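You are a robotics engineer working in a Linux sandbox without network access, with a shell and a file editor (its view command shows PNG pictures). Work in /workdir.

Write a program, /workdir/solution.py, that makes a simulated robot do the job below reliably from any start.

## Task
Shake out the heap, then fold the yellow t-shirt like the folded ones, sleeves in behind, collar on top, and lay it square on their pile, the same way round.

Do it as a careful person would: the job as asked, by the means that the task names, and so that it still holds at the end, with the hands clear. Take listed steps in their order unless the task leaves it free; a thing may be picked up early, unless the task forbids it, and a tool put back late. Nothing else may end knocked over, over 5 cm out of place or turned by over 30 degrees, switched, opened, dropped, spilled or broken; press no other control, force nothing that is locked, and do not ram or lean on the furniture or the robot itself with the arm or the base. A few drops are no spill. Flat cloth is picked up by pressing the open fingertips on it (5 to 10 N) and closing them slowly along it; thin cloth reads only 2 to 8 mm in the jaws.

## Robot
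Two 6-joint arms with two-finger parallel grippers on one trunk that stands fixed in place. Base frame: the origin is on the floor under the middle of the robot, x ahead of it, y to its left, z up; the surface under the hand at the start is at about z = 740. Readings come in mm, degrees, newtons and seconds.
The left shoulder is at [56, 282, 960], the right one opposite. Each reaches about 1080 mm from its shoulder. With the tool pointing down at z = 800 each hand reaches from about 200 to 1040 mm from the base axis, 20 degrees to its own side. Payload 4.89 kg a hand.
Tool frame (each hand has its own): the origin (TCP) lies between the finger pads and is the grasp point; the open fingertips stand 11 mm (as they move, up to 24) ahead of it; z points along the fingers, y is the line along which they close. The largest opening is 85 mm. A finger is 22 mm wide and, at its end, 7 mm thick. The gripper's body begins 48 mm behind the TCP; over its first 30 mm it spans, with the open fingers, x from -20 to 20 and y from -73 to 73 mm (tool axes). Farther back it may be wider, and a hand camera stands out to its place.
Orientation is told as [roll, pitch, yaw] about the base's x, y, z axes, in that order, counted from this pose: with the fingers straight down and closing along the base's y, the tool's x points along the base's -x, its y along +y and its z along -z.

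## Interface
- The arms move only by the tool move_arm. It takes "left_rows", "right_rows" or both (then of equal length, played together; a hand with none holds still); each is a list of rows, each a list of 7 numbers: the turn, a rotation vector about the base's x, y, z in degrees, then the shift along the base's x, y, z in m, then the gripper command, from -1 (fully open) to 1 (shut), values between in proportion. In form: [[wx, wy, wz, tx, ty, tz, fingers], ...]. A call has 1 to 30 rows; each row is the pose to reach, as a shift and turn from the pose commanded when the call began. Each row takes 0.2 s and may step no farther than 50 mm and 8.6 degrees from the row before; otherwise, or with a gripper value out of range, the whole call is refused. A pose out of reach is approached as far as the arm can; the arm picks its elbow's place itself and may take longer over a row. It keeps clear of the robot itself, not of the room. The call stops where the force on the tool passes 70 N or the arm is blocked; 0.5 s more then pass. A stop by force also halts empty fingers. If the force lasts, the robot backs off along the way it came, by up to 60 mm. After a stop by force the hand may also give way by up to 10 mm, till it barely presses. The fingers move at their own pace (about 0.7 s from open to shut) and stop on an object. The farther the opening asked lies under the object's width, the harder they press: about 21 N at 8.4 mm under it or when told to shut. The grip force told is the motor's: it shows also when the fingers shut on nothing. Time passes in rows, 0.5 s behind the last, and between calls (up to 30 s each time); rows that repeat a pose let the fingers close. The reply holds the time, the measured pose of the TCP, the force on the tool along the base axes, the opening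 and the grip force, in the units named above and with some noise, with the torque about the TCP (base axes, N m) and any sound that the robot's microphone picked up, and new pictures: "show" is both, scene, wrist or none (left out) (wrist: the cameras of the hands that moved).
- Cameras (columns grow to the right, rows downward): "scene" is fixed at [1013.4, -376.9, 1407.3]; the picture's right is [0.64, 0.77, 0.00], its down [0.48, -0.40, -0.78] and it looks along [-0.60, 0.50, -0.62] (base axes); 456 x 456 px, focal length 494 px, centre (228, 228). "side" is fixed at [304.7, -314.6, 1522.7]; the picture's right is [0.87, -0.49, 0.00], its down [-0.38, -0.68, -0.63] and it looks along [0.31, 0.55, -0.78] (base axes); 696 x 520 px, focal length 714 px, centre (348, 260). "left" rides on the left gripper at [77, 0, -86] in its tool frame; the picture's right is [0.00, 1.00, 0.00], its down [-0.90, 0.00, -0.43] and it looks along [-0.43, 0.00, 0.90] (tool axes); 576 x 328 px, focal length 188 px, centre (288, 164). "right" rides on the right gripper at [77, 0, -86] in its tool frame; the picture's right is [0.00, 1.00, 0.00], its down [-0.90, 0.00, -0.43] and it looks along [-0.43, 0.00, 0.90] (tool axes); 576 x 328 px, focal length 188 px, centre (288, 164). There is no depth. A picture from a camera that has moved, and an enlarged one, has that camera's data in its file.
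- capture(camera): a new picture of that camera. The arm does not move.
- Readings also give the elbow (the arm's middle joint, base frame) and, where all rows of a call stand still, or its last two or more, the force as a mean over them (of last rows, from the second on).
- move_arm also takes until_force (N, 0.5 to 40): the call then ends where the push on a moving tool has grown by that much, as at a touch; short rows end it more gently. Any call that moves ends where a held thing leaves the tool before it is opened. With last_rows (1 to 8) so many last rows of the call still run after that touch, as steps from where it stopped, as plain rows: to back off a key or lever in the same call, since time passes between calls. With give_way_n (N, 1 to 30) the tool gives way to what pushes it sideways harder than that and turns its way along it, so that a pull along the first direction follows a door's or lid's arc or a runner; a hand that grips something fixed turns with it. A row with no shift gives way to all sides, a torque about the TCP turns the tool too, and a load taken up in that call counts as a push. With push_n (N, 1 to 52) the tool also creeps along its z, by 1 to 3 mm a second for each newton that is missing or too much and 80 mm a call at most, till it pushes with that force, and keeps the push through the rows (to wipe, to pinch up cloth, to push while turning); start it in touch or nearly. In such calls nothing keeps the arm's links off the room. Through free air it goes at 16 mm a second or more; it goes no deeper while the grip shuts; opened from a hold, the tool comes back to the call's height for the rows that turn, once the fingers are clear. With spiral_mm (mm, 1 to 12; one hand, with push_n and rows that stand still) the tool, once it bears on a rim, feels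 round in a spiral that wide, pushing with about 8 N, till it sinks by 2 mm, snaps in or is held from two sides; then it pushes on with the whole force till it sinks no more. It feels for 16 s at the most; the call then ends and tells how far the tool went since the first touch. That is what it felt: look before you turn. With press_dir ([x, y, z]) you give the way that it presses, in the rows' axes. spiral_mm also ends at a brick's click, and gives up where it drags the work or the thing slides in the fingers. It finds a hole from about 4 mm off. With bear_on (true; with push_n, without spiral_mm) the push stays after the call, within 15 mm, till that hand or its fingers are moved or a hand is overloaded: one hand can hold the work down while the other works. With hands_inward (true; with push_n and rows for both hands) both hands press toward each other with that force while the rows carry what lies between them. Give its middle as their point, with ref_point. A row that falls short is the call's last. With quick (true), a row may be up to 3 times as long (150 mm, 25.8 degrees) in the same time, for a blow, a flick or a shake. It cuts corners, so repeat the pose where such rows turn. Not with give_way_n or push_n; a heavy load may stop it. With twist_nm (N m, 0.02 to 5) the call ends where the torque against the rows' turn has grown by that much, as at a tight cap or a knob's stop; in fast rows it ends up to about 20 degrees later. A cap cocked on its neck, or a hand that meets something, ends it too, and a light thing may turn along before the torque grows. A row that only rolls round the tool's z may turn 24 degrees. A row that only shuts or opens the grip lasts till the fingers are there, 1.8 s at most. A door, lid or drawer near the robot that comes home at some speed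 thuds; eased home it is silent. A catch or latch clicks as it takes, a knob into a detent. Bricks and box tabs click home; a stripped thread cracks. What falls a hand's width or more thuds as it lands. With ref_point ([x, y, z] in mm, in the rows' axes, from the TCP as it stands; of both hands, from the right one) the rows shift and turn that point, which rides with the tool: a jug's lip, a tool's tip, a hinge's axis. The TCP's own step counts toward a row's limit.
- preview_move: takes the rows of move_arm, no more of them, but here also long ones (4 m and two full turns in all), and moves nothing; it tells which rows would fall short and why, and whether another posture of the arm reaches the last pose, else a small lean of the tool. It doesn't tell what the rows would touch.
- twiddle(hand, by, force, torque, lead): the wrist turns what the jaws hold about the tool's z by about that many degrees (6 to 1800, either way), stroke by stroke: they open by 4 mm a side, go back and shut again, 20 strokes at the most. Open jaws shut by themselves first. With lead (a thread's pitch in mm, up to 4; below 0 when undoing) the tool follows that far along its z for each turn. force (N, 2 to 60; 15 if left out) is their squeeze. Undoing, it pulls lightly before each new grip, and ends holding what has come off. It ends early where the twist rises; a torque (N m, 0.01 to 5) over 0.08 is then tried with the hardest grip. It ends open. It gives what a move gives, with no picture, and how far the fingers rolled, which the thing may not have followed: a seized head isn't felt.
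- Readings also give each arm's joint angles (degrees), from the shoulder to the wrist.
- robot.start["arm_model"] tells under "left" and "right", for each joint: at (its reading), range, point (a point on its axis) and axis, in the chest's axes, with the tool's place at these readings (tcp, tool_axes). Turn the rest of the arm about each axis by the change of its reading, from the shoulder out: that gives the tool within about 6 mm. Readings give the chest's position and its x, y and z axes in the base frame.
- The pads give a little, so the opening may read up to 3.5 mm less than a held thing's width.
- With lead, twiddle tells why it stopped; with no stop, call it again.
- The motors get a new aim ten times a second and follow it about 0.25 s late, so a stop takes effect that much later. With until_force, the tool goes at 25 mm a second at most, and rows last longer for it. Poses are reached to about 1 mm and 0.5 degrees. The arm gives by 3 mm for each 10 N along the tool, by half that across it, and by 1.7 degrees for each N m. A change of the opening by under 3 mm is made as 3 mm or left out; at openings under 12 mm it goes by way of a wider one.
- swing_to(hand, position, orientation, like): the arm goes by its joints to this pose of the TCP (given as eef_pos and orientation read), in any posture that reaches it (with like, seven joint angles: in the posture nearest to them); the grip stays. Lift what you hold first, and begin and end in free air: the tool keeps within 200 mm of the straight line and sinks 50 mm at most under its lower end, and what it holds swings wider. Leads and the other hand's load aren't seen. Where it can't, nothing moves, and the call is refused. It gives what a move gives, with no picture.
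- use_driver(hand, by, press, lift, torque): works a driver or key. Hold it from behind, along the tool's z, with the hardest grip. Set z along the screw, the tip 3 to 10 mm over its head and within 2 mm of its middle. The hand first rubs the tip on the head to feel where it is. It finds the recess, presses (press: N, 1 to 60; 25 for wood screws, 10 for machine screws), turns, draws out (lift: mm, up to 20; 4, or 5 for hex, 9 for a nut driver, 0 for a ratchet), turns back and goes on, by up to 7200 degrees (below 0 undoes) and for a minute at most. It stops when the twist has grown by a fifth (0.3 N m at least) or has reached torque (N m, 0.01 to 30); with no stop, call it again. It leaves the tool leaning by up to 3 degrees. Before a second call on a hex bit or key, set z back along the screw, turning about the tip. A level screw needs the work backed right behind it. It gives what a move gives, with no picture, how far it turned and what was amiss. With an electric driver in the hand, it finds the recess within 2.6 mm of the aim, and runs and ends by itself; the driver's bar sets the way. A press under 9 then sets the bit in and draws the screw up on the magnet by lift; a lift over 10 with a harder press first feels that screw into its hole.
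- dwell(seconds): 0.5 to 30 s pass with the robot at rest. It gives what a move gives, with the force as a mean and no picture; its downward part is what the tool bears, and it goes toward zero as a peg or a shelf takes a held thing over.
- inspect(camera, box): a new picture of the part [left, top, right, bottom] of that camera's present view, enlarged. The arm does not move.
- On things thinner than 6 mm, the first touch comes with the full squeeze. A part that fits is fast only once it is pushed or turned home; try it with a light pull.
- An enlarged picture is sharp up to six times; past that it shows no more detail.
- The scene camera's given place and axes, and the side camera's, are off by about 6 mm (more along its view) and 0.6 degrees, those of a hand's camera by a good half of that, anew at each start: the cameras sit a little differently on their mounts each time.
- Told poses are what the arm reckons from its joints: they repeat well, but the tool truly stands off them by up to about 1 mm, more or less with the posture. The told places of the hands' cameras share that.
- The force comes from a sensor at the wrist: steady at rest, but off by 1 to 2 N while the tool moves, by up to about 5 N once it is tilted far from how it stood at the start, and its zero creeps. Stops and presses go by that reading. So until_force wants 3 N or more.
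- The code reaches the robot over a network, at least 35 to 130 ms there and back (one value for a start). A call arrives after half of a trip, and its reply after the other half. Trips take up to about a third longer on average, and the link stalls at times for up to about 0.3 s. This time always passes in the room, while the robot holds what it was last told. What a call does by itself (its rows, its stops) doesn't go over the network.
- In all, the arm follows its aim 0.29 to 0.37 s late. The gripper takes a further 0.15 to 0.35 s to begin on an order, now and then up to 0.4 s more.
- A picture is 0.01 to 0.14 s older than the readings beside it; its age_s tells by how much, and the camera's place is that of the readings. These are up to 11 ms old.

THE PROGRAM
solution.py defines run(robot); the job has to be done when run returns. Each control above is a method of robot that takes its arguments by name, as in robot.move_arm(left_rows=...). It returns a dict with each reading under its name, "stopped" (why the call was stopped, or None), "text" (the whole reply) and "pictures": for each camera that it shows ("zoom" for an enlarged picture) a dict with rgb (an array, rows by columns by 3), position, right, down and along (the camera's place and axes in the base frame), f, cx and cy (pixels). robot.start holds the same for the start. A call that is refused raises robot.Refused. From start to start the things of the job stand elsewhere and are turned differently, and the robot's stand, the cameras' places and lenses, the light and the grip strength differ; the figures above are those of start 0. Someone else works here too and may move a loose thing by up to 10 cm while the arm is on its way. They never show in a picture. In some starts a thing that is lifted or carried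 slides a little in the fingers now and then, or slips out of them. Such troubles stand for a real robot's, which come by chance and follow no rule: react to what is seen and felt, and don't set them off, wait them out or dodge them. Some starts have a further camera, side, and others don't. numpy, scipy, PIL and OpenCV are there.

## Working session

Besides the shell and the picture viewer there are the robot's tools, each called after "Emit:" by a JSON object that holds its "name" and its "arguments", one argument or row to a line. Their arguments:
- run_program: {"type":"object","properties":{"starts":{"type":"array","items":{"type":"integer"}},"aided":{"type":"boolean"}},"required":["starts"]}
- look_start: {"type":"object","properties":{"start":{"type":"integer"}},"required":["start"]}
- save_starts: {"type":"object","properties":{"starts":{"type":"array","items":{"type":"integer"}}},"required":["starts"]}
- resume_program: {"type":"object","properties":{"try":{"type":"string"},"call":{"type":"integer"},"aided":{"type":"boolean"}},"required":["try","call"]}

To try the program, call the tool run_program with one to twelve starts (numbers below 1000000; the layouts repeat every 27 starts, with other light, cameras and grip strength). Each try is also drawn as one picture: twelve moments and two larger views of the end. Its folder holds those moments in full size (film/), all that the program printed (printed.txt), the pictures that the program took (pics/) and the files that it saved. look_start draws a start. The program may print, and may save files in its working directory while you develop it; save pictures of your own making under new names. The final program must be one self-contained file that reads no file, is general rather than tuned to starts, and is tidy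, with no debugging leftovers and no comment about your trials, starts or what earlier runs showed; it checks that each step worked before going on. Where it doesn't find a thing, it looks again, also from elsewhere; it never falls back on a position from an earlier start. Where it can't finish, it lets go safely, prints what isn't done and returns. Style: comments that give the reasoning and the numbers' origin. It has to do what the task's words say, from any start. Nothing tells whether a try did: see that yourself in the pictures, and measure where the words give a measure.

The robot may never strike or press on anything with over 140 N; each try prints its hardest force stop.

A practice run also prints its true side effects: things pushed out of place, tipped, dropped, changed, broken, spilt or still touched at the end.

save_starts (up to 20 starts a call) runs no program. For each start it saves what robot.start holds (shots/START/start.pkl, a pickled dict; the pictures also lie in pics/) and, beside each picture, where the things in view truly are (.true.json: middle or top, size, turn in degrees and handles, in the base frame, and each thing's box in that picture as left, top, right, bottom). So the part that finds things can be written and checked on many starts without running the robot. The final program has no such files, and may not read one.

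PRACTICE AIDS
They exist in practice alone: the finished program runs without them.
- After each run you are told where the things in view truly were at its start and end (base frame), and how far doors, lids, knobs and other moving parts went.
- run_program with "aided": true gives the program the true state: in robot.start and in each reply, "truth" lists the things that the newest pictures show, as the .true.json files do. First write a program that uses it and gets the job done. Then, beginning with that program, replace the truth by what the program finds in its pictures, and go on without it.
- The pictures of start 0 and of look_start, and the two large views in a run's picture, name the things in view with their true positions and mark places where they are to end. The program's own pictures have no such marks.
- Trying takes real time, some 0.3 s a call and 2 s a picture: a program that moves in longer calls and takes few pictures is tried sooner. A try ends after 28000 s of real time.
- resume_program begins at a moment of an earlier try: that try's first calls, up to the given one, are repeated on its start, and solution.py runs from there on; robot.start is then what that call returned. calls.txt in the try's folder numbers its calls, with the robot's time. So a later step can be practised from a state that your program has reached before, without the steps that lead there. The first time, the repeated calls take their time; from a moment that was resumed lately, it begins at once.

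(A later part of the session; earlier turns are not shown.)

```bash
cd /workdir; cat dev/src/b_vision.py
```

```text
# ---------------------------------------------------------------- seeing

def mirrored(half):
    return np.array(half + [(-u, v) for u, v in half[::-1]], float)


# Outlines as seen from above, right half, measured in pictures. The open shirt counts from the middle of
# its hem: hem corner, armpit, the cuff's two ends, shoulder seam, collar point, back of the neck.
SHIRT = mirrored([(166.5, 0), (166.5, 263), (203, 250), (260, 338), (145, 408), (53, 450), (25, 436)])
# A folded one counts from its middle: corner of the fold, shoulder, collar point, back of the neck.
FOLDED = mirrored([(40, -110), (76, -105), (84, -95), (89, 0), (90, 86), (62, 98), (48, 109), (20, 101)])


def colours(picture):
    rgb = cv2.GaussianBlur(picture['rgb'].astype('f4'), (0, 0), 0.8) + 4.    # the offset calms dark grain
    return rgb[..., 0], rgb[..., 1], rgb[..., 2]


def yellowness(picture):
    """Above zero on the shirt. Ratios of colours keep in light and shade."""
    r, g, b = colours(picture)
    # The shirt scores about 0.43, the pale top and the wooden floor under 0.15; green has less red.
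    return np.minimum((g - b) / g - np.abs(r - g) / r - 0.26, (r - g) / r + 0.02)


def coolness(picture):
    """Above zero on the folded shirt that tops the pile: red is its weakest colour, by about 0.3."""
    r, g, b = colours(picture)
    return np.minimum((g - r) / g - 0.16, (g - b) / g - 0.05)


def on_level(picture, pixels, z):
    """Where the rays through these pixels meet the height z."""
    rays = (np.array(picture['along'])
            + np.outer(pixels[:, 0] - picture['cx'], picture['right']) / picture['f']
            + np.outer(pixels[:, 1] - picture['cy'], picture['down']) / picture['f'])
    eye = np.array(picture['position'])
    return eye[:2] + rays[:, :2] * ((z - eye[2]) / np.minimum(rays[:, 2:], -0.05))


def clear_view(picture, wrist=True):
    """The pixels that show the room. A hand's own fingers come up to 0.14 focal lengths below the centre."""
    clear = np.zeros(picture['rgb'].shape[:2], bool)
    clear[1:-1, 1:-1] = True
    if wrist:
        clear[int(picture['cy'] + 0.14 * picture['f']):] = False
    return clear


# edge and pixels hold the patch's true outline, on the table and in the picture; whole tells that nothing hides any part of it.
Patch = namedtuple('Patch', 'middle area edge pixels whole')


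def patches(picture, score, clear, z, least=4000.):
    """The patches where score is above zero, as they would lie at height z, the largest first."""
    fine = 3        # outlines are traced at a third of a pixel
    mask = cv2.resize(score, None, fx=fine, fy=fine, interpolation=cv2.INTER_LINEAR) > 0
    clear = cv2.resize(clear.astype('u1'), None, fx=fine, fy=fine, interpolation=cv2.INTER_NEAREST)
    # Specks go; and as blurred rim pixels fail the colour test, the rest grows by two thirds of a pixel.
    mask = cv2.dilate(cv2.erode(mask.astype('u1'), np.ones((7, 7), 'u1')), np.ones((11, 11), 'u1')) & clear
    inner = cv2.erode(clear, np.ones((7, 7), 'u1'))
    found = []
    for contour in cv2.findContours(mask, cv2.RETR_EXTERNAL, cv2.CHAIN_APPROX_NONE)[0]:
        traced = contour[::2, 0]
        pixels = (traced + 0.5) / fine
        points = on_level(picture, pixels, z)
        moments = cv2.moments(points.astype('f4'))
        if moments['m00'] > least:
            true = inner[traced[:, 1], traced[:, 0]] > 0
            middle = np.array([moments['m10'], moments['m01']]) / moments['m00']
            found.append(Patch(middle, moments['m00'], points[true], pixels[true], bool(true.all())))
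    return sorted(found, key=lambda patch: -patch.area)


def along_outline(outline):
    """Points every 2 mm along a polygon, and its normals there."""
    points, normals = [], []
    for start, end in zip(outline, np.roll(outline, -1, 0)):
        length = np.linalg.norm(end - start)
        parts = np.arange(0, length, 2.) / length
        points.append(start + np.outer(parts, end - start))
        normals.append(np.tile([end[1] - start[1], start[0] - end[0]], (len(parts), 1)) / length)
    return np.concatenate(points), np.concatenate(normals)


# share is the part of the seen edge that lies on the outline, cover the part of the outline that is seen.
Fit = namedtuple('Fit', 'frame share cover error')


def fit_outline(edge, outline, guesses, near=8.):
    """Shifts and turns the outline onto the edge points, from each guess, and returns the best."""
    points, normals = along_outline(outline)
    tree = cKDTree(points)
    some = edge[::max(1, len(edge) // 300)]
    fits = []
    for frame in guesses:
        for scale in np.geomspace(80, 4, 16):       # far points count less and less
            seen = frame.local(some)
            distance, index = tree.query(seen)
            normal = normals[index]
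            weight = 1 / (1 + (distance / scale) ** 2)
            slopes = np.c_[normal, (seen[:, 0] * normal[:, 1] - seen[:, 1] * normal[:, 0]) / 100] * weight[:, None]
            gaps = np.sum((seen - points[index]) * normal, 1) * weight
            du, dv, dturn = np.linalg.solve(slopes.T @ slopes + 0.5 * np.eye(3), slopes.T @ gaps)
            frame = frame.moved(du, dv, np.degrees(dturn / 100))
        seen = frame.local(edge)
        distance = tree.query(seen)[0]
        fits.append(Fit(frame, np.mean(distance < near), np.mean(cKDTree(seen).query(points)[0] < near),
                        np.mean(np.minimum(distance, 2 * near))))
    return min(fits, key=lambda fit: fit.error)


def fit_anyhow(patch, outline):
    """Fits the outline to the patch whichever way round it lies."""
    middle = cv2.moments(outline.astype('f4'))
    back = -middle['m01'] / middle['m00']
    return fit_outline(patch.edge, outline, [Frame(patch.middle, yaw).moved(v=back) for yaw in range(0, 360, 30)])


def remounted(picture, mount):
    """The picture's data for a camera that sits off by mount: a shift and a turn in its own axes."""
    axes = np.array([picture['right'], picture['down'], picture['along']]).T
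    right, down_, along = (axes @ Rotation.from_rotvec(mount[3:], degrees=True).as_matrix()).T
    return dict(picture, position=picture['position'] + axes @ mount[:3], right=right, down=down_, along=along)


def fit_mount(views, frame, z):
    """Finds the camera's mount with which all views, pairs of picture and pixels, show one and the same shirt.

    Returns the mount and the mean distance of the seen edges from the shirt's outline.
    """
    points, normals = along_outline(SHIRT)
    tree = cKDTree(points)
    likely = np.array([4., 4., 6., 0.4, 0.4, 0.4])      # how far off a hand's camera is said to be

    def gaps(x):
        edge = np.concatenate([on_level(remounted(picture, x[3:]), pixels[::2], z) for picture, pixels in views])
        seen = frame.moved(*x[:3]).local(edge)
        index = tree.query(seen)[1]
        return np.sum((seen - points[index]) * normals[index], 1)

    # Neighbouring edge points err together, so each counts as if it were unsure by 6 mm.
    x = least_squares(lambda x: np.r_[gaps(x) / 6., x[3:] / likely], np.zeros(9), loss='soft_l1',
                      x_scale=np.r_[1., 1., 0.2, likely], max_nfev=40).x
    return x[3:], np.abs(gaps(x)).mean()


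# The outline of a partly folded shirt, in a frame along its middle line that starts at its straight end.
# widths are those at the straight end and at the collar's; bulge is the most that sticks out of its sides.
Shape = namedtuple('Shape', 'frame length widths bulge')


def straight_side(points):
    """The line u = a + b v through the points, little swayed by a few that stick out."""
    slopes = np.c_[np.ones(len(points)), points[:, 1]]
    line = np.array([np.median(points[:, 0]), 0.])
    for scale in (20., 10., 5., 3., 3.):
        weight = 1 / (1 + ((points[:, 0] - slopes @ line) / scale) ** 2)
        line = np.linalg.lstsq(slopes * weight[:, None], points[:, 0] * weight, rcond=None)[0]
    return line


def sides(seen, low, high):
    """The leftmost and the rightmost of the edge points seen, in slices of 8 mm from v = low to high."""
    slices = [seen[np.abs(seen[:, 1] - v) < 4] for v in np.arange(low, high, 8.)]
    slices = [part for part in slices if len(part)]
    if len(slices) < 4:
        raise Trouble('the shirt has lost its shape')
    return (np.array([part[part[:, 0].argmin()] for part in slices]),
            np.array([part[part[:, 0].argmax()] for part in slices]))


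def measure_shape(patch, yaw):
    """Measures a shirt with its sides folded in, whose collar points roughly along yaw."""
    frame = Frame(patch.middle, yaw)
    for _ in range(4):
        seen = frame.local(patch.edge)
        # The corners are rounded and the shoulders slope, so the sides are taken between them.
        left, right = sides(seen, seen[:, 1].min() + 20, seen[:, 1].max() - 35)
        offset, slope = (straight_side(left) + straight_side(right)) / 2
        frame = frame.moved(u=offset, yaw=-np.degrees(np.arctan(slope)))
    seen = frame.local(patch.edge)
    end = seen[(np.abs(seen[:, 0]) < 65) & (seen[:, 1] < 0), 1]
    frame = frame.moved(v=np.median(end) if len(end) else seen[:, 1].min())
    seen = frame.local(patch.edge)
    length = seen[:, 1].max()
    left, right = sides(seen, 20, length - 35)
    half = (straight_side(right) - straight_side(left)) / 2
    bulge = np.max(np.abs(seen[:, 0]) - half[0] - half[1] * seen[:, 1])
    return Shape(frame, length, 2 * (half[0] + half[1] * np.array([20, length - 35])), bulge)


def in_picture(picture, points, z):
    """The pixels at which these points, at height z, appear."""
    rays = np.concatenate([points, np.full(points.shape[:-1] + (1,), z)], -1) - picture['position']
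    depth = np.maximum(rays @ picture['along'], 1.)
    return np.stack([picture['cx'] + picture['f'] * (rays @ picture['right']) / depth,
                     picture['cy'] + picture['f'] * (rays @ picture['down']) / depth], -1)


def edge_share(picture, score, edge, z):
    """Of those edge points that the picture should show, the part where it shows a border of the colour."""
    pixels = in_picture(picture, edge, z).astype(int)
    clear = clear_view(picture)
    inside = np.all((pixels >= 0) & (pixels < clear.shape[::-1]), 1)
    inside[inside] = clear[pixels[inside, 1], pixels[inside, 0]]
    seen = [patch.edge for patch in patches(picture, score, clear, z, 300.) if len(patch.edge)]
    if not seen or not inside.any():
        return float(not inside.any())
    return np.mean(cKDTree(np.concatenate(seen)).query(edge[inside])[0] < 12)
```

```bash
cd /workdir; cat dev/src/c_plans.py
```

```text
# ---------------------------------------------------------------- the hands' ways

PILE_SIZE = np.array([189., 229.])      # width and length of a folded shirt on the pile

# Half the width that the sides are folded to. Both lie under half the pile's, since the cloth spreads by some
# 8 mm a side when it hangs; the hem's half is the narrower so that it hides under the collar's.
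FOLD_AT_HEM = {-1: 74., 1: 74.}
FOLD_AT_COLLAR = {-1: 86., 1: 86.}
HEM_SHORT = 20.         # the hem stops this far short of the collar points, behind the shoulders
GRIP_APART = 55.        # the folded shirt is held this far to either side of its middle
GRIP_DEPTH = 30.        # and this far in from its fold
LEAN = 46.              # the left hand's lean; with more its camera would meet the table
SIDE_RISE = 0.95
SLEEVE = (218., 328.)
LAND = 110.
NEAR = 6.
PULL_LEAN = 16.
PUSH_LEAN = 18.

# The open shirt with its left side folded in.
HALF_FOLDED = np.r_[SHIRT[:9], [(-FOLD_AT_COLLAR[-1], 433), (-FOLD_AT_HEM[-1] - 6, 0)]]


def turning_over(start, end, axes, rise, roll, away):
    """Carries a pinched edge from start to end along half an ellipse, and draws the opened fingers off by away.

    rise is the height as a part of the half width: at 1 the cloth stays taut. The hand rolls along by roll.
    """
    span = end - start
    hinge = np.cross(UP, span)
    half = np.linalg.norm(hinge) / 2
    way = [Pose(start + span * (1 - np.cos(angle)) / 2 + rise * half * np.sin(angle) * UP,
                turn(hinge, roll * angle / np.pi) @ axes, 0.) for angle in np.linspace(0, np.pi, 9 + int(half / 15))]
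    last = way[-1]._replace(gap=23.)
    return way + [last._replace(tip=last.tip + by) for by in (0., away, 1.3 * away + 45 * UP)]


def side_fold(shirt, side, table):
    """Folds a side over the back, by its hem and its cuff; side is -1 for the left and 1 for the right."""
    # The pinch gathers cloth, and so does the bend; the last number makes up for both.
    spots = {'right': (138., 25., 2 * FOLD_AT_HEM[side] - 138 + 8), 'left': (*SLEEVE, 2 * FOLD_AT_COLLAR[side] - SLEEVE[0] + 22)}
    return {hand: turning_over(shirt(side * u, v, table + 3), shirt(side * end, v, table + 15), down(shirt.yaw),
                               SIDE_RISE, 40., -30 * side * shirt.u + 18 * UP) for hand, (u, v, end) in spots.items()}


def hem_fold(strip, table):
    """Folds the hem up to the shoulders. The hands stand back to back, since their cameras would meet."""
    frame, start = strip.frame, 24.
    end = strip.length - HEM_SHORT - start - 22
    return {hand: turning_over(frame(60 * side, start, table + 6), frame(60 * side, end, table + 25),
                               down(frame.yaw + 90 * side), 0.65, 0., 30 * frame.v + 2 * UP)
            for hand, side in zip(HANDS, (-1, 1))}


def holding(hand, frame, v, z, tip=0., gap=0.):
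    """The pose of a hand on the folded shirt's fold; tip turns the hanging cloth towards lying along v.

    The left hand leans, which lengthens its reach and makes room for the right one's camera. It keeps that
    lean from pinch to release, so that it does not twist the cloth.
    """
    axes = down(frame.yaw - 90)
    if hand == 'right':
        return Pose(frame(GRIP_APART, v, z), turn(frame.u, tip) @ axes, gap)
    axes = turn(frame.u, tip) @ turn(frame.v, -LEAN) @ axes
    return Pose(frame(-GRIP_APART, v, z) - 11 * axes[:, 0], axes, gap)      # it bears on its fingers' corners


def hanging_length(bundle):
    return bundle.length - GRIP_DEPTH + 20      # the cloth in the fold straightens when it hangs


def lifting(bundle, table):
    """Lifts the folded shirt by its fold, swinging over its collar so that it is hardly dragged."""
    frame = bundle.frame.moved(yaw=180)
    height = hanging_length(bundle) + 75        # clear of the pile
    return {hand: [holding(hand, frame, -GRIP_DEPTH - 120 * (1 - np.cos(angle)), table + 5 + height * np.sin(angle))
                   for angle in np.linspace(0, np.pi / 2, 12)] for hand in HANDS}


def laying(bundle, pile, top):
    """Lands the hanging collar at the pile's far edge, lays the rest down towards the near one, and lets go."""
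    hang = hanging_length(bundle)
    end = -PILE_SIZE[1] / 2 + GRIP_DEPTH - NEAR
    # As the hands come down as far as they go back, the cloth is neither dragged nor heaped.
    spots = [(LAND, hang + 38, 15), (LAND - 5, hang - 18, 15), (LAND + 0.35 * (end - LAND), 0.66 * hang, 15),
             (LAND + 0.76 * (end - LAND), 0.31 * hang, 20), (end, 12, 25)]
    ways = {}
    for hand in HANDS:
        way = [holding(hand, pile, v, top + z, tip) for v, z, tip in spots]
        # The jaws open upward, so that the lower finger does not dig into the pile.
        last = way[-1]._replace(tip=way[-1].tip + 4.4 * turn(pile.u, 25) @ pile.v, gap=26.)
        ways[hand] = way + [last._replace(tip=last.tip - back * pile.v + up * UP)
                            for back, up in ((0, 0), (GRIP_DEPTH + 8, 8), (GRIP_DEPTH + 20, 70))]
    return ways


def pushing(pile, by, table):
    """Pushes the pile along the table by its side, down at its lowest shirt, so that all on it rides along."""
    far = np.linalg.norm(by)
    ahead = by / far
    # The fingers point a little away from the robot: that lengthens the reach for a pull towards it, and
    # for a push the other way it gets the tips in under what overhangs.
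    face = pile.moved(yaw=-90)
    axes = turn(face.u, PUSH_LEAN if ahead @ face.v > 0 else PULL_LEAN) @ down(face.yaw)
    # They straddle the line through the pile's middle, so the pile does not turn. A finger is 22 wide.
    touch = pile(0, 0, table + 7) - ahead * (PILE_SIZE[0] / 2 + (2 if ahead @ face.v > 0 else 11)) / abs(ahead @ face.v)
    return [Pose(touch + along * ahead + up * UP, axes, OPEN)
            for along, up in ((-40, 80), (-40, 0), (far, 0), (far - 30, 3), (far - 35, 90))]
```

```bash
cd /workdir; cat dev/src/d_job.py; cat dev/src/z_dbg.py; cat dev/src/t8.py; cat dev/src/v.py
```

```text
# ---------------------------------------------------------------- the job

PARK = Pose(np.array([430., 330., 950.]), down(0), OPEN)    # the left hand, out of the right camera's way
SURVEY = [(680., -200.), (380., -300.), (500., 150.), (650., -600.)]    # these views cover all within reach
TRIES = 3


def again(step, *arguments):
    """Runs a step that begins with a look, and repeats it where it misses."""
    for _ in range(TRIES - 1):
        try:
            return step(*arguments)
        except Miss as miss:
            print('Trying again:', miss)
    return step(*arguments)


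class Job:
    def __init__(self, robot):
        self.robot = robot
        self.arms = Arms(robot)
        self.mount = np.zeros(6)
        self.table = TABLE_TOLD
        self.pile_top = TABLE_TOLD + 42.    # two shirts, until a touch tells
        self.last_seen = None               # the shirt's edge in the latest look, and its height

    # ------------------------------------------------------------ looking

    def picture(self):
        return remounted(self.robot.capture(camera='right')['pictures']['right'], self.mount)

    def look(self, spot, yaw, height):
        """Pictures the spot with the right hand's camera from this far above the table."""
        # The camera trails 77 behind the TCP and 97 above the open fingertips. The view clear of the
        # fingers runs from 0.29 heights behind it to 0.65 ahead.
        tip = Frame(spot, yaw)(0, 77 - 0.17 * height, self.table + height - 97)
        goal = within_reach('right', Pose(tip, down(yaw), OPEN))
        self.arms.travel({'left': PARK, 'right': goal}, self.table + 120)
        return self.picture()

    def sightings(self, score, z, areas, spot, yaw, height):
        """Yields patches of a colour and size, each from as low a look as shows all of it.

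        It looks at spot first, if that is given, and then wherever a survey from high up shows the colour.
        """
        def fitting(picture):
            return [patch for patch in patches(picture, score(picture), clear_view(picture), z)
                    if (areas[0] if patch.whole else 0) < patch.area < areas[1]
                    and np.linalg.norm(patch.middle) < 1250]

        surveyed = (patch.middle for view in SURVEY for patch in fitting(self.look(view, 0., 540))[:3])
        for spot in chain([] if spot is None else [spot[:2]], surveyed):
            patch = None
            for now in range(height, 541, 80):
                found = fitting(self.look(spot, yaw, now))
                patch = min(found, key=lambda patch: np.linalg.norm(patch.middle - spot) / patch.area, default=None)
                if patch is None or patch.whole:
                    break
                spot = patch.middle
            if patch and patch.area > areas[0]:
                yield patch

    def see_shirt(self, spot, yaw, height, thick=2.):
        for patch in self.sightings(yellowness, self.table + thick, (15e3, 25e4), spot, yaw, height):
            self.last_seen = patch.edge, self.table + thick
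            return patch
        raise Trouble('the yellow t-shirt is nowhere to be seen')

    def see_flat(self, outline, guess=None):
        """Fits the outline of the open or half-folded shirt."""
        for _ in range(3):
            spot, yaw = (None, 0.) if guess is None else (guess(0, 225), wrap(2 * guess.yaw) / 2)
            patch = self.see_shirt(spot, yaw, 540)
            fit = fit_anyhow(patch, outline)
            note('shirt', fit, patch.whole)
            guess = fit.frame
            if patch.whole:
                break
        return fit

    def see_shape(self, spot, yaw, view, thick):
        shape = measure_shape(self.see_shirt(spot, view, 380, thick), yaw)
        note('shape', shape)
        return shape

    def see_pile(self, guess=None):
        spot, yaw = (None, 0.) if guess is None else (guess.origin, wrap(guess.yaw - 90))
        for patch in self.sightings(coolness, self.pile_top - 7, (25e3, 5e4), spot, yaw, 380):
            fit = fit_anyhow(patch, FOLDED)
            note('pile', fit)
            if fit.share > 0.8:
                return fit.frame
        raise Trouble('the pile of folded shirts is nowhere to be seen')

    def calibrate(self, shirt):
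        """The open shirt, seen from three sides and two heights, shows how the camera sits on its mount."""
        views = []
        for yaw, height in ((0, 540), (90, 400), (-90, 400)):
            picture = self.look(shirt(0, 225), shirt.yaw + yaw, height)
            found = patches(picture, yellowness(picture), clear_view(picture), self.table + 2)
            views += [(picture, patch.pixels) for patch in found[:1]]
        mount, error = fit_mount(views, shirt, self.table + 2)
        note('mount', mount, error)
        if len(views) == 3 and error < 2.5:
            self.mount = mount

    def check_unmoved(self):
        """From just above the shirt: is its edge still where it was seen? Someone may have moved it since."""
        edge, z = self.last_seen
        picture = self.picture()
        share = edge_share(picture, yellowness(picture), edge, z)
        note('unmoved', share)
        if share < 0.4:
            raise Miss('the shirt is no longer where it was seen')

    # ------------------------------------------------------------ handling cloth

    def feel(self, spot, yaw, z):
        """Sets the open fingers of the right hand on a thing expected at height z, and returns its height."""
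        self.arms.travel({'right': Pose(np.r_[spot[:2], z + 20], down(yaw), OPEN)}, z + 60)
        return self.arms.touch('right', 50)

    def push(self, pile, goal):
        way = pushing(pile, goal - pile.origin, self.table)
        self.arms.travel({'right': way[0]}, self.table + 110)
        self.arms.go({'right': way[1:]}, step=15)

    def check_hold(self):
        # Empty jaws read under 1, cloth 2 to 8.
        if any(self.arms.gap(hand) < 1.5 for hand in HANDS):
            self.let_go()
            raise Miss('the fingers do not hold the cloth')

    def let_go(self):
        """Opens the hands where they are, after lowering what they hold to the table, and lifts them off."""
        arms = self.arms
        shut = [hand for hand in HANDS if arms.aim[hand].gap < 10]
        drop = min([arms.aim[hand].tip[2] - self.table - 25 for hand in shut], default=0.)
        if drop > 0:
            arms.move({hand: [arms.shifted(hand, -drop * UP)] for hand in shut}, step=10, until_force=6)
        arms.move({hand: [arms.shifted(hand, 3 * UP, max(arms.aim[hand].gap, 30.))] * 4
                   + [arms.shifted(hand, max(0., self.table + 150 - arms.aim[hand].tip[2]) * UP, OPEN)]
                   for hand in HANDS}, step=15)

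    def pinch(self, poses, outward, gap=40.):
        """Takes up the cloth's edge, which lies outward of the poses where the shut fingers are to end.

        One finger stays on the cloth while the other sweeps the edge to it.
        """
        def ways(gaps, lift):
            return {hand: [Pose(pose.tip + outward * now / 2 + lift * UP, pose.axes, now) for now in gaps]
                    for hand, pose in poses.items()}

        self.arms.travel({hand: way[0] for hand, way in ways([gap], 50).items()}, self.table + 70)
        self.check_unmoved()
        self.arms.go(ways([gap], 3), step=20)
        self.arms.go(ways([gap] * 3 + list(np.linspace(gap, 0, 8)[1:]) + [0, 0], 3), push_n=6, press_dir=[0, 0, -1])
        self.check_hold()

    def release(self, ways):
        """Plays the last three poses of the ways: opens the fingers, waits for them, and draws them off."""
        self.arms.go({hand: [way[-3]] * 4 + way[-2:] for hand, way in ways.items()}, step=14)

    def fold(self, ways, outward, drag):
        """Makes a fold, after dragging the shirt outward by so much where the arms would be too short."""
        self.pinch({hand: way[0] for hand, way in ways.items()}, outward)
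        if drag:
            self.arms.go({hand: [way[0]._replace(tip=way[0].tip + far * outward + 5 * UP) for far in (0, drag)]
                          for hand, way in ways.items()}, step=25)
        ways = shifted(ways, drag * outward)
        self.arms.go({hand: way[1:-3] for hand, way in ways.items()})
        self.check_hold()
        self.release(ways)

    # ------------------------------------------------------------ the steps

    def fold_left(self, guess):
        shirt, share, cover, _ = self.see_flat(SHIRT, guess)
        if min(share, cover) < 0.8:
            raise Trouble('the shirt does not lie open')
        ways = side_fold(shirt, -1, self.table)
        # The left hand has to reach the right cuff next, with 35 to spare for the open jaws and the drag's error.
        drag = least_shift([ways, side_fold(shirt.moved(u=35), 1, self.table)], -shirt.u, 190)
        note('drag', drag)
        self.fold(ways, -shirt.u, drag)
        return shirt.moved(u=-drag)

    def fold_right(self, guess):
        shirt, share, cover, _ = self.see_flat(HALF_FOLDED, guess)
        peek(self, 'half', shirt.moved(u=80, v=225), 2, 260)
        if min(share, cover) < 0.7:
            raise Trouble('the left side is not folded in')
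        self.fold(side_fold(shirt, 1, self.table), shirt.u, 0.)
        return shirt

    def fold_hem(self, guess):
        strip = self.see_shape(guess(0, 225), guess.yaw, guess.yaw + 90, 6)
        peek(self, 'sleeves', strip.frame.moved(v=320), 5)
        if strip.length < 400 or max(strip.widths) > PILE_SIZE[0] + 25:
            raise Trouble('the sides are not folded in')
        ways = hem_fold(strip, self.table)
        drag = least_shift([ways], -strip.frame.v, 100)
        note('hem drag', drag)
        self.fold(ways, -strip.frame.v, drag)
        return strip.frame.moved(v=strip.length * 3 / 4 - drag)

    def see_bundle(self, middle):
        bundle = self.see_shape(middle.origin, middle.yaw, wrap(2 * middle.yaw) / 2, 10)
        if np.abs(np.r_[bundle.widths, bundle.length] - PILE_SIZE[[0, 0, 1]]).max() > 45:
            raise Trouble('the folded shirt is not of the size of those on the pile')
        return bundle

    def turn_round(self, middle, pile):
        """Lifted by its fold and laid down the other way, the shirt is turned over, collar on top. For the collar
        to point as on the pile then, it has to point the opposite way before; so it is turned on the table first.
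        """
        bundle = self.see_bundle(middle)
        start = bundle.frame.moved(v=bundle.length / 2 - 10)
        end = start.moved(u=20, v=-50, yaw=-180)
        level = self.feel(start.origin, start.yaw, self.table + 15)
        way = [Pose(start.origin + part * (end.origin - start.origin) + level * UP, down(start.yaw - 180 * part), OPEN)
               for part in np.linspace(0, 1, 23)]
        self.arms.go({'right': way}, step=12, push_n=4, press_dir=[0, 0, -1])
        self.arms.go({'right': [self.arms.shifted('right', 50 * UP)]}, step=25)
        return end

    def bring_near(self, pile, bundle):
        """Slides the pile towards the left arm till both hands can lay the shirt on it."""
        for _ in range(TRIES):
            towards = Frame(pile.origin, heading(ARM_BASE['left'] - pile.origin)).v
            far = least_shift([laying(bundle, pile, self.pile_top)], towards, 250)
            note('near', far)
            if not far:
                return pile
            goal = Frame(pile.origin + (far + 15) * towards, pile.yaw)
            self.push(pile, goal.origin)
            pile = self.see_pile(goal)
            peek(self, 'pulled', goal)
        raise Trouble('the pile is out of reach')

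    def pick_up(self, middle):
        bundle = self.see_bundle(middle)
        peek(self, 'bundle', bundle.frame.moved(v=114), 10)
        arms = self.arms
        ways = lifting(bundle, self.table)

        def jaws(gaps, lift=0.):
            return {hand: [Pose(way[0].tip - bundle.frame.v * gap / 2 + lift * UP, way[0].axes, gap) for gap in gaps]
                    for hand, way in ways.items()}

        # The fold is soft enough to press by position: 5 above the table it gives 3 to 7 N.
        wide = GRIP_DEPTH + 26
        arms.travel({hand: way[0] for hand, way in jaws([wide], 55).items()}, self.table + 70)
        self.check_unmoved()
        arms.go(jaws([wide], 15), step=20)
        arms.go(jaws([wide] * 3), step=5)
        arms.go(jaws(list(np.linspace(wide, 0, 9)[1:]) + [0] * 3))
        self.check_hold()
        arms.go({hand: way[1:] for hand, way in ways.items()})
        self.check_hold()
        return bundle

    def lay(self, bundle, pile):
        ways = laying(bundle, pile, self.pile_top)
        self.arms.go({hand: way[:1] for hand, way in ways.items()}, step=30)
        self.check_hold()
        picture = self.picture()
        note('pile from hang', edge_share(picture, coolness(picture), pile.world(along_outline(FOLDED)[0]), self.pile_top - 7))
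        peek(self, 'hang', pile)
        self.arms.go({hand: way[1:-3] for hand, way in ways.items()}, step=22)
        self.release(ways)

    def do(self):
        shirt = self.see_flat(SHIRT).frame
        note('table', self.feel(shirt(0, 225), shirt.yaw, self.table + 3))
        self.calibrate(shirt)
        pile = self.see_pile()
        shirt = again(self.fold_left, shirt)
        shirt = again(self.fold_right, shirt)
        middle = again(self.fold_hem, shirt)
        middle = self.turn_round(middle, pile)
        home = self.see_pile(pile)
        note('pile top', self.feel(home.origin, home.yaw - 90, self.pile_top))
        self.pile_top = 780.
        pile = self.bring_near(home, Shape(None, PILE_SIZE[1], None, None))
        bundle = again(self.pick_up, middle)
        self.lay(bundle, pile)
        thick = self.pile_top + 10 - self.table
        laid = self.see_shape(pile.origin, pile.yaw, pile.yaw - 90, thick)
        peek(self, 'pile', pile, thick)
        if np.linalg.norm(home.origin - pile.origin) > 1:
            self.push(pile, home.origin)
            laid = self.see_shape(home.origin, pile.yaw, pile.yaw - 90, thick)
            peek(self, 'home', home, thick)


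def run(robot):
    job = Job(robot)
    try:
        job.do()
    except (Trouble, robot.Refused) as trouble:
        print('Not done:', trouble)
        job.let_go()


# ======================================================== DEBUG
import time as _time
np.set_printoptions(precision=1,suppress=True,linewidth=220)
_T0=_time.time()
_LOG=open('log.txt','w',buffering=1)
_LAST={}
def log(*a): print(*a,file=_LOG)
def fmt(x):
    if isinstance(x,Frame): return f"F({x.origin[0]:.1f},{x.origin[1]:.1f},{x.yaw:.1f})"
    if isinstance(x,tuple): return '('+' '.join(f"{k}={fmt(v)}" for k,v in zip(getattr(x,'_fields',range(9)),x))+')'
    if isinstance(x,(float,np.floating)): return f"{x:.2f}"
    return str(x)
def note(*a): log('#',*map(fmt,a))
def peek(job,tag,frame,thick=None,half=160):
    if thick is not None: zoomed_top(job,tag,frame,job.table+thick,half*2.1,half)
    tell(_LAST['r'],tag,frame)
PEEK_ALL=False
def _picture(self):
    _LAST['r']=self.robot.capture(camera='right'); return remounted(_LAST['r']['pictures']['right'],self.mount)
Job.picture=_picture

_play0=Arms._play
def _play(self,rows,options):
    ok=_play0(self,rows,options); L=self.reading
    s=f"  [{_time.time()-_T0:4.0f}r {L['time_s']:5.1f}s] n={len(rows)} ok={ok} { {k:v for k,v in options.items() if k!='show'} or ''}"
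    for h in rows[0]:
        m=self.measured(h)
        s+=f" | {h[0]} tip {m.tip} miss {np.linalg.norm(m.tip-rows[-1][h].tip):.1f} F {np.array(L[h+'_ft_force'])} g {L[h+'_finger_gap']}/{L[h+'_finger_force']} sf {max(shortfall(h,r[h]) for r in rows):.0f}"
    log(s)
    extra=[l for l in L['text'].split('\n') if not l.startswith(('left_','right_','chest','time_s')) and 'joints allow' not in l and 'force on the tool changed' not in l]
    if extra: log('      >>',extra)
    return ok
Arms._play=_play
def truth(reading,name):
    for t in reading.get('truth',[]):
        if name in t['name']: return t
def true_shirt(reading):
    t=truth(reading,'yellow'); c=np.array(t['own_corners']); o=(c[0]+c[1])/2
    return Frame(o,heading(np.array(t['neck'])-o))
def true_pile(reading,name='green'):
    t=truth(reading,name); return t and Frame(t['centre'],t['yaw']+90)
def rel(A,B): return 'none' if A is None or B is None else f"{A.local(B.origin)} {wrap(B.yaw-A.yaw):.1f}"
def projp(pic,P):
    d=np.asarray(P,float)-np.array(pic['position']); z=d@np.array(pic['along'])
    return np.array([pic['cx']+pic['f']*(d@np.array(pic['right']))/z, pic['cy']+pic['f']*(d@np.array(pic['down']))/z]),z
def zoom(robot,P,size=380,cams=('scene','side')):
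    for c in cams:
        if c not in robot.start['pictures'] and c in ('side',): 
            try: pic=robot.capture(camera=c)['pictures'][c]
            except Exception: continue
        pic=robot.start['pictures'][c] if c in ('scene','side') and c in robot.start['pictures'] else robot.capture(camera=c)['pictures'][c]
        uv,z=projp(pic,P); r=size/2*pic['f']/z; H,W=pic['rgb'].shape[:2]
        r=min(r,H/2-1); x=np.clip(uv[0],r,W-r); y=np.clip(uv[1],r,H-r)
        robot.inspect(camera=c,box=[int(x-r),int(y-r),int(x+r),int(y+r)])
def watch(job,tag,P,frame,size=420,cams=('side',)):
    robot=job.robot
    for c in cams:
        r=robot.capture(camera=c); pic=r['pictures'][c]
        uv,z=projp(pic,P); q=size/2*pic['f']/z; H,W=pic['rgb'].shape[:2]
        q=min(q,H/2-1); x=np.clip(uv[0],q,W-q); y=np.clip(uv[1],q,H-q)
        z=robot.inspect(camera=c,box=[int(x-q),int(y-q),int(x+q),int(y+q)])['pictures']['zoom'] if c in('side','scene') else pic
        _LAST['n']=_LAST.get('n',0)+1
        cv2.imwrite(f"k{_LAST['n']:02d}_{tag}.png",z['rgb'][:,:,::-1])
    tell(r,tag,frame)
def tell(r,tag,frame):
    t=truth(r,'yellow')
    if t:
        c=np.array(t['own_corners']+[t['neck']]); c=np.c_[frame.local(c),c[:,2]].round().astype(int)
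        k=np.array(t['corners']); k=frame.local(k).round().astype(int)
        log('   W',tag,'hem',*c[:2].tolist(),'slv',*c[2:4].tolist(),'neck',c[4].tolist(),'top',t['top_z'],'box',*k.tolist(),'pile',rel(frame,true_pile(r)),'blue',rel(frame,true_pile(r,'blue')))
import os,re
def start_no():
    m=re.search(r'start(\d+)',os.getcwd()); return int(m.group(1)) if m else None
def left_eye(P,hd,dist,pitch=68):
    """pose of the left hand from which its camera sees P, looking along heading hd"""
    F=Frame(P,hd); axes=turn(F.u,pitch)@down(hd)
    ray=turn(F.u,pitch+8)@-UP
    cam=np.asarray(P,float)-dist*ray
    return Pose(cam-77*axes[:,0]+(86+11)*axes[:,2],axes,OPEN)
def watch_left(job,tag,P,frame,size=340):
    r=job.robot.capture(camera='left'); pic=r['pictures']['left']
    uv,z=projp(pic,P); q=size/2*pic['f']/z; H,W=pic['rgb'].shape[:2]
    q=min(q,H/2-1); x=np.clip(uv[0],q,W-q); y=np.clip(uv[1],q,H-q)
    z=job.robot.inspect(camera='left',box=[int(x-q),int(y-q),int(x+q),int(y+q)])['pictures']['zoom']
    _LAST['n']=_LAST.get('n',0)+1
    cv2.imwrite(f"k{_LAST['n']:02d}_{tag}.png",z['rgb'][::-1,::-1,::-1])
    tell(r,tag,frame)
def topview(job,tag,pic,frame,z,half=160):
    g=np.arange(-half,half,0.5); P=frame.world(np.stack(np.meshgrid(g,-g),-1))
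    im=cv2.remap(pic['rgb'][:,:,::-1],in_picture(pic,P,z).astype('f4')-0.5,None,cv2.INTER_CUBIC)
    for m,c in ((0,(255,0,0)),(25,(0,0,255)),(-25,(0,0,255))):
        cv2.rectangle(im,(int(2*(half-94.5-m)),int(2*(half-114.5-m))),(int(2*(half+94.5+m)),int(2*(half+114.5+m))),c,1)
    _LAST['n']=_LAST.get('n',0)+1
    cv2.imwrite(f"k{_LAST['n']:02d}_{tag}.png",im)
def zoomed_top(job,tag,frame,z,size=340,half=160):
    pic=_LAST['r']['pictures']['right']; uv,d=projp(pic,frame(0,0,z)); q=size/2*pic['f']/d*1.15; H,W=pic['rgb'].shape[:2]
    q=min(q,H/2-1); x=np.clip(uv[0],q,W-q); y=np.clip(uv[1],q,H-q)
    zp=job.robot.inspect(camera='right',box=[int(x-q),int(y-q),int(x+q),int(y+q)])['pictures']['zoom']
    topview(job,tag,remounted(zp,job.mount),frame,z,half)

_run0=run
VARS=[{}]
def run(robot):
    import traceback
    V=pick_variant(); log('# V',V); globals().update(V)
    try: main(robot)
    except Exception as e:
        log(traceback.format_exc()); print('EXC',repr(e)[:150])
def main(robot): _run0(robot)
def pick_variant(): return VARS[(start_no()//27)%len(VARS)]
B=dict(rise=0.95,su=218,sv=328,dv=0,hem=74,col=86,extra=22,roll=40)
VARS=[dict(B,**v) for v in [dict(rise=.7),dict(),dict(rise=1.1),dict(rise=1.2),dict(rise=.7,su=205,sv=345),dict(su=205,sv=345),dict(rise=1.1,su=205,sv=345),
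  dict(hem=60,col=88),dict(hem=60,col=88,rise=1.1),dict(dv=15),dict(dv=-15),dict(rise=.7,dv=15)]]
def side_fold(shirt,side,table):
    V=pick_variant(); W={}
    for hand,(u,v,end,dv,r) in {'right':(138.,25.,2*V['hem']-130,0,0.95),'left':(V['su'],V['sv'],2*V['col']-V['su']+V['extra'],V['dv'],V['rise'])}.items():
        half=(u-end)/2; a,b=shirt(side*u,v,table+3),shirt(side*end,v+dv,table+15); ax=down(shirt.yaw)
        w=[Pose(a+(b-a)*(1-np.cos(t))/2+r*half*np.sin(t)*UP,turn(shirt.v,-side*V['roll']*t/np.pi)@ax,0.) for t in np.linspace(0,np.pi,17)]
        l=w[-1]._replace(gap=23.); away=-30*side*shirt.u+18*UP
        W[hand]=w+[l._replace(tip=l.tip+by) for by in (0.,away,1.3*away+45*UP)]
    return W
def main(robot):
    self=Job(robot); shirt=true_shirt(robot.start); arms=self.arms
    self.calibrate(shirt)
    shirt=self.fold_left(shirt)
    shirt=self.see_flat(HALF_FOLDED,shirt).frame
    ways=side_fold(shirt,1,740.)
    self.pinch({h:w[0] for h,w in ways.items()},shirt.u)
    for a,b in ((1,7),(7,10),(10,13),(13,17)):
        arms.go({h:w[a:b] for h,w in ways.items()}); watch(self,'arc',shirt(90,340,790),shirt,300,('scene',))
    self.release(ways)
    strip=self.see_shape(shirt(0,225),shirt.yaw,shirt.yaw+90,6); peek(self,'sleeves',shirt.moved(v=320),5)
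VARS=[{},dict(FOLD_AT_HEM={-1:76,1:62},LAND=100,NEAR=14),dict(FOLD_AT_HEM={-1:68,1:60},FOLD_AT_COLLAR={-1:86,1:88},LAND=100,NEAR=10),
 dict(FOLD_AT_HEM={-1:76,1:66},FOLD_AT_COLLAR={-1:80,1:88},LAND=90,NEAR=10,PULL_LEAN=22)]
```

```bash
cd /workdir; for s in 26 53 80 107 134 161 188 215 242 269 296 323; do echo == $s; grep -n "push_n" runs/027_start$s/log.txt | sed -e 's/{.*}//' | cut -c1-260; grep "# shirt\|# shape\|# drag" runs/027_start$s/log.txt | cut -c1-200; done; cat dev/km.py
```

```text
== 26
12:  [  36r  24.6s] n=12 ok=True  | r tip [343.2 -45.2 742.7] miss 3.5 F [-1.   1.8  4.9] g 4.8/4.7 sf -447 | l tip [494.8 229.2 742.5] miss 3.6 F [-1.2  1.3  5.5] g 4.0/5.7 sf -444
21:  [ 164r  45.5s] n=12 ok=True  | r tip [ 530.9 -220.4  742.4] miss 4.1 F [ 1.5 -1.4  6.2] g 4.0/4.1 sf -398 | l tip [790.3 -45.  742.4] miss 3.7 F [-0.1 -0.1  7.4] g 4.0/9.2 sf -27
# shirt (frame=F(426.8,-159.1,46.5) share=1.00 cover=1.00 error=1.37) True
# drag 35.00
# shirt (frame=F(409.2,-147.0,48.6) share=1.00 cover=1.00 error=1.46) True
# shape (frame=F(404.7,-140.7,48.1) length=442.83 widths=[163.6 180.2] bulge=2.01)
== 53
12:  [  54r  24.4s] n=12 ok=True  | r tip [343.6 -44.  742.4] miss 3.7 F [-1.2  1.5  5.4] g 3.1/43.3 sf -446 | l tip [495.8 230.1 742.2] miss 3.9 F [-0.8  1.6  6.1] g 3.1/43.6 sf -443
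21:  [ 184r  45.1s] n=12 ok=True  | r tip [ 525.9 -218.   742.4] miss 3.9 F [ 1.5 -1.6  6.3] g 2.8/43.3 sf -402 | l tip [790.4 -52.1 742.5] miss 3.6 F [ 0.5 -1.2  4.9] g 3.6/18.9 sf -23
# shirt (frame=F(426.2,-158.1,46.3) share=1.00 cover=1.00 error=1.34) True
# drag 35.00
# shirt (frame=F(406.9,-141.3,46.8) share=1.00 cover=0.99 error=2.26) True
# shape (frame=F(399.7,-135.2,45.6) length=443.51 widths=[163.1 171.1] bulge=1.43)
== 80
12:  [  45r  26.0s] n=12 ok=True  | r tip [344.  -45.8 741.9] miss 4.2 F [-1.7  1.2  5.5] g 4.1/7.3 sf -447 | l tip [495.2 229.3 742. ] miss 4.2 F [0.2 0.7 7.8] g 3.5/10.2 sf -444
21:  [ 184r  47.1s] n=12 ok=True  | r tip [ 526.4 -214.9  741.9] miss 4.3 F [ 0.5 -1.5  5. ] g 4.3/7.9 sf -401 | l tip [791.7 -50.1 741.6] miss 4.6 F [ 2.2 -1.9  5.7] g 4.1/4.2 sf -23
# shirt (frame=F(426.6,-159.2,46.5) share=1.00 cover=1.00 error=1.38) True
# drag 35.00
# shirt (frame=F(407.7,-138.5,46.8) share=0.94 cover=0.92 error=3.02) True
# shape (frame=F(404.5,-138.3,46.1) length=447.31 widths=[159.8 149.3] bulge=0.75)
== 107
12:  [  38r  24.5s] n=12 ok=True  | r tip [344.3 -44.4 741.9] miss 4.3 F [-1.5  0.7  6. ] g 3.1/20.2 sf -446 | l tip [495.1 230.1 742.4] miss 3.7 F [-0.6  1.6  6.2] g 4.8/2.2 sf -444
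21:  [ 159r  45.2s] n=12 ok=True  | r tip [ 524.2 -219.7  742.4] miss 3.9 F [ 1.9 -2.   6.8] g 4.1/19.6 sf -405 | l tip [791.5 -55.5 742.7] miss 3.8 F [ 1.6 -0.7  6. ] g 3.1/19.7 sf -21
# shirt (frame=F(427.2,-158.6,46.5) share=1.00 cover=1.00 error=1.35) True
# drag 35.00
# shirt (frame=F(405.8,-141.9,46.4) share=0.94 cover=0.92 error=3.45) True
# shape (frame=F(401.8,-138.4,45.2) length=446.53 widths=[163.1 150.5] bulge=1.20)
== 134
12:  [  46r  24.1s] n=12 ok=True  | r tip [342.6 -43.3 741.7] miss 4.4 F [-1.   1.5  5.8] g 4.7/3.2 sf -445 | l tip [516.2 234.  741.9] miss 4.2 F [-0.7  1.7  5.1] g 4.3/3.1 sf -425
21:  [ 178r  44.3s] n=12 ok=True  | r tip [ 530.3 -222.7  741.8] miss 4.4 F [ 0.9 -1.1  5.4] g 3.7/27.1 sf -400 | l tip [794.3 -30.6 741.5] miss 4.7 F [ 1.4 -0.4  5.9] g 4.3/3.6 sf -32
# shirt (frame=F(424.9,-157.5,46.1) share=1.00 cover=1.00 error=1.33) True
# drag 25.00
# shirt (frame=F(410.1,-149.7,48.1) share=1.00 cover=1.00 error=1.80) True
# shape (frame=F(405.5,-146.0,47.2) length=443.43 widths=[166.  177.3] bulge=1.43)
== 161
12:  [  46r  24.3s] n=12 ok=True  | r tip [343.4 -44.3 742. ] miss 4.1 F [-1.6  1.3  5.4] g 3.6/32.7 sf -446 | l tip [515.5 234.  742.4] miss 3.7 F [-0.4 -0.1  5.8] g 3.6/32.8 sf -425
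21:  [ 198r  44.7s] n=12 ok=True  | r tip [ 533.7 -223.6  742.2] miss 4.1 F [ 0.7 -0.2  4.6] g 3.6/33.0 sf -397 | l tip [799.1 -33.8 742.5] miss 3.7 F [ 0.5 -2.   6.3] g 3.9/10.8 sf -26
# shirt (frame=F(426.7,-158.1,46.5) share=1.00 cover=1.00 error=1.44) True
# drag 25.00
# shirt (frame=F(413.8,-148.1,47.4) share=1.00 cover=1.00 error=1.92) True
# shape (frame=F(408.8,-147.1,46.8) length=446.74 widths=[164.5 161.6] bulge=1.15)
== 188
12:  [  56r  23.9s] n=12 ok=True  | r tip [345.9 -42.  742.2] miss 4.0 F [-0.5  2.   5.2] g 3.6/33.5 sf -443 | l tip [518.7 235.5 742.4] miss 3.9 F [-1.   1.2  5.6] g 3.2/33.6 sf -423
21:  [ 203r  44.0s] n=12 ok=True  | r tip [ 533.7 -225.5  741.9] miss 4.3 F [ 1.8 -1.4  5.8] g 0.0/17.7 sf -398 | l tip [802.  -39.8 742.9] miss 3.3 F [ 1.5 -1.   5. ] g 3.2/33.7 sf -20
# shirt (frame=F(428.0,-156.7,46.2) share=1.00 cover=1.00 error=1.43) True
# drag 25.00
# shirt (frame=F(415.0,-148.9,46.6) share=0.92 cover=0.93 error=3.35) True
== 215
12:  [  51r  24.5s] n=12 ok=True  | r tip [344.2 -46.6 742.4] miss 3.7 F [-1.9  1.5  8.6] g 3.6/28.5 sf -447 | l tip [494.8 228.1 742.6] miss 3.5 F [-1.4  0.8  4.7] g 3.2/29.1 sf -444
21:  [ 196r  45.2s] n=12 ok=True  | r tip [ 544.6 -229.8  742.1] miss 4.2 F [ 2.  -0.8  5.2] g 0.0/23.3 sf -387 | l tip [801.8 -49.7 742.6] miss 3.8 F [ 0.6 -1.5  6.2] g 2.9/28.7 sf -15
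# shirt (frame=F(427.9,-160.0,46.7) share=1.00 cover=1.00 error=1.37) True
# drag 30.00
# shirt (frame=F(422.3,-158.6,49.8) share=0.79 cover=0.81 error=4.15) True
== 242
12:  [  52r  24.8s] n=12 ok=True  | r tip [343.6 -44.1 742.1] miss 4.1 F [-0.9  1.9  6. ] g 1.9/40.8 sf -446 | l tip [495.2 229.4 742.2] miss 3.9 F [-3.6  0.4 12.7] g 3.3/40.8 sf -444
21:  [ 157r  46.0s] n=12 ok=True  | r tip [ 535.7 -222.1  742. ] miss 4.1 F [-1.4 -0.8  6.7] g 0.0/33.4 sf -394 | l tip [798.5 -50.9 742.5] miss 3.9 F [ 1.2 -1.   7.1] g 4.1/8.2 sf -18
# shirt (frame=F(426.9,-158.4,46.5) share=1.00 cover=1.00 error=1.37) True
# drag 30.00
# shirt (frame=F(415.8,-148.6,48.1) share=0.86 cover=0.83 error=4.20) True
== 269
12:  [  41r  24.8s] n=12 ok=True  | r tip [343.6 -43.8 742.1] miss 4.2 F [-1.4  1.1  7.3] g 3.2/37.3 sf -446 | l tip [495.8 229.6 742.4] miss 3.7 F [-1.7  1.1  5.6] g 3.2/36.7 sf -443
21:  [ 160r  46.3s] n=12 ok=True  | r tip [ 522.  -213.5  742.4] miss 3.9 F [ 0.9 -1.1  4.5] g 2.8/37.1 sf -405 | l tip [786.6 -47.8 742.9] miss 3.2 F [ 0.3 -1.1  7. ] g 3.6/9.8 sf -28
# shirt (frame=F(426.3,-158.7,46.3) share=1.00 cover=1.00 error=1.36) True
# drag 40.00
# shirt (frame=F(402.9,-137.5,46.9) share=0.97 cover=0.96 error=2.21) True
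# shape (frame=F(397.8,-131.4,45.7) length=441.31 widths=[160.6 165.8] bulge=2.05)
== 296
12:  [  45r  24.9s] n=12 ok=True  | r tip [343.6 -45.1 741.9] miss 4.2 F [-1.   0.9  5.3] g 3.6/33.9 sf -446 | l tip [494.  230.5 742.2] miss 3.9 F [-2.4  0.7  8.2] g 3.3/31.2 sf -445
21:  [ 198r  45.7s] n=12 ok=True  | r tip [ 529.3 -220.1  741.9] miss 4.2 F [ 1.5 -1.1  6.2] g 3.6/34.1 sf -400 | l tip [793.6 -53.4 742.4] miss 4.0 F [ 1.2 -1.4  6. ] g 3.3/33.8 sf -20
# shirt (frame=F(427.2,-158.2,46.7) share=1.00 cover=1.00 error=1.33) True
# drag 30.00
# shirt (frame=F(410.1,-145.3,47.3) share=1.00 cover=0.99 error=1.57) True
# shape (frame=F(407.4,-143.1,47.8) length=444.40 widths=[169.1 168.9] bulge=1.36)
== 323
12:  [  47r  25.0s] n=12 ok=True  | r tip [345.5 -44.2 742.3] miss 3.8 F [0.8 0.1 5.8] g 3.6/31.9 sf -445 | l tip [496.  230.2 742.2] miss 3.9 F [-1.8  1.5  6.4] g 3.3/31.4 sf -443
21:  [ 212r  45.4s] n=12 ok=True  | r tip [ 526.  -214.5  742.1] miss 4.1 F [ 0.8 -0.9  7.7] g 3.6/31.3 sf -401 | l tip [788.3 -44.1 741.9] miss 4.3 F [ 0.3 -0.6  6. ] g 3.3/31.8 sf -29
# shirt (frame=F(427.8,-158.3,46.4) share=1.00 cover=1.00 error=1.40) True
# drag 40.00
# shirt (frame=F(405.8,-140.7,47.9) share=1.00 cover=1.00 error=1.73) True
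# shape (frame=F(402.8,-137.4,48.3) length=442.67 widths=[160.2 174.9] bulge=11.44)
import sys,cv2,numpy as np,glob
# km.py height tags(comma or all) dirs... : one row per run (wrapped)
h=int(sys.argv[1]); tags=sys.argv[2].split(','); rows=[]
for d in sys.argv[3:]:
    ims=[]
    for f in sorted(glob.glob(d+'/k[0-9]*.png')):
        if tags!=['all'] and f[:-4].split('_')[-1] not in tags: continue
        im=cv2.imread(f); H,W=im.shape[:2]
        if W>H*1.2: im=im[:,(W-int(H*1.15))//2:(W+int(H*1.15))//2]
        im=cv2.resize(im,(int(im.shape[1]*h/H),h),interpolation=cv2.INTER_AREA if h<H else cv2.INTER_CUBIC)
        cv2.putText(im,d.split('start')[-1]+' '+f.split('/')[-1][1:-4],(3,14),0,0.5,(0,0,255),1); ims.append(im)
    row=[]
    for im in ims:
        if sum(i.shape[1] for i in row)+im.shape[1]>2000: rows.append(np.hstack(row)); row=[]
        row.append(im)
    if row: rows.append(np.hstack(row))
per=max(1,1950//max(r.shape[1] for r in rows))
rows=[np.hstack(rows[i:i+per]) for i in range(0,len(rows),per)]
W=max(r.shape[1] for r in rows)
cv2.imwrite('/workdir/dev/o.png',np.vstack([np.pad(r,((0,0),(0,W-r.shape[1]),(0,0))) for r in rows]))
```

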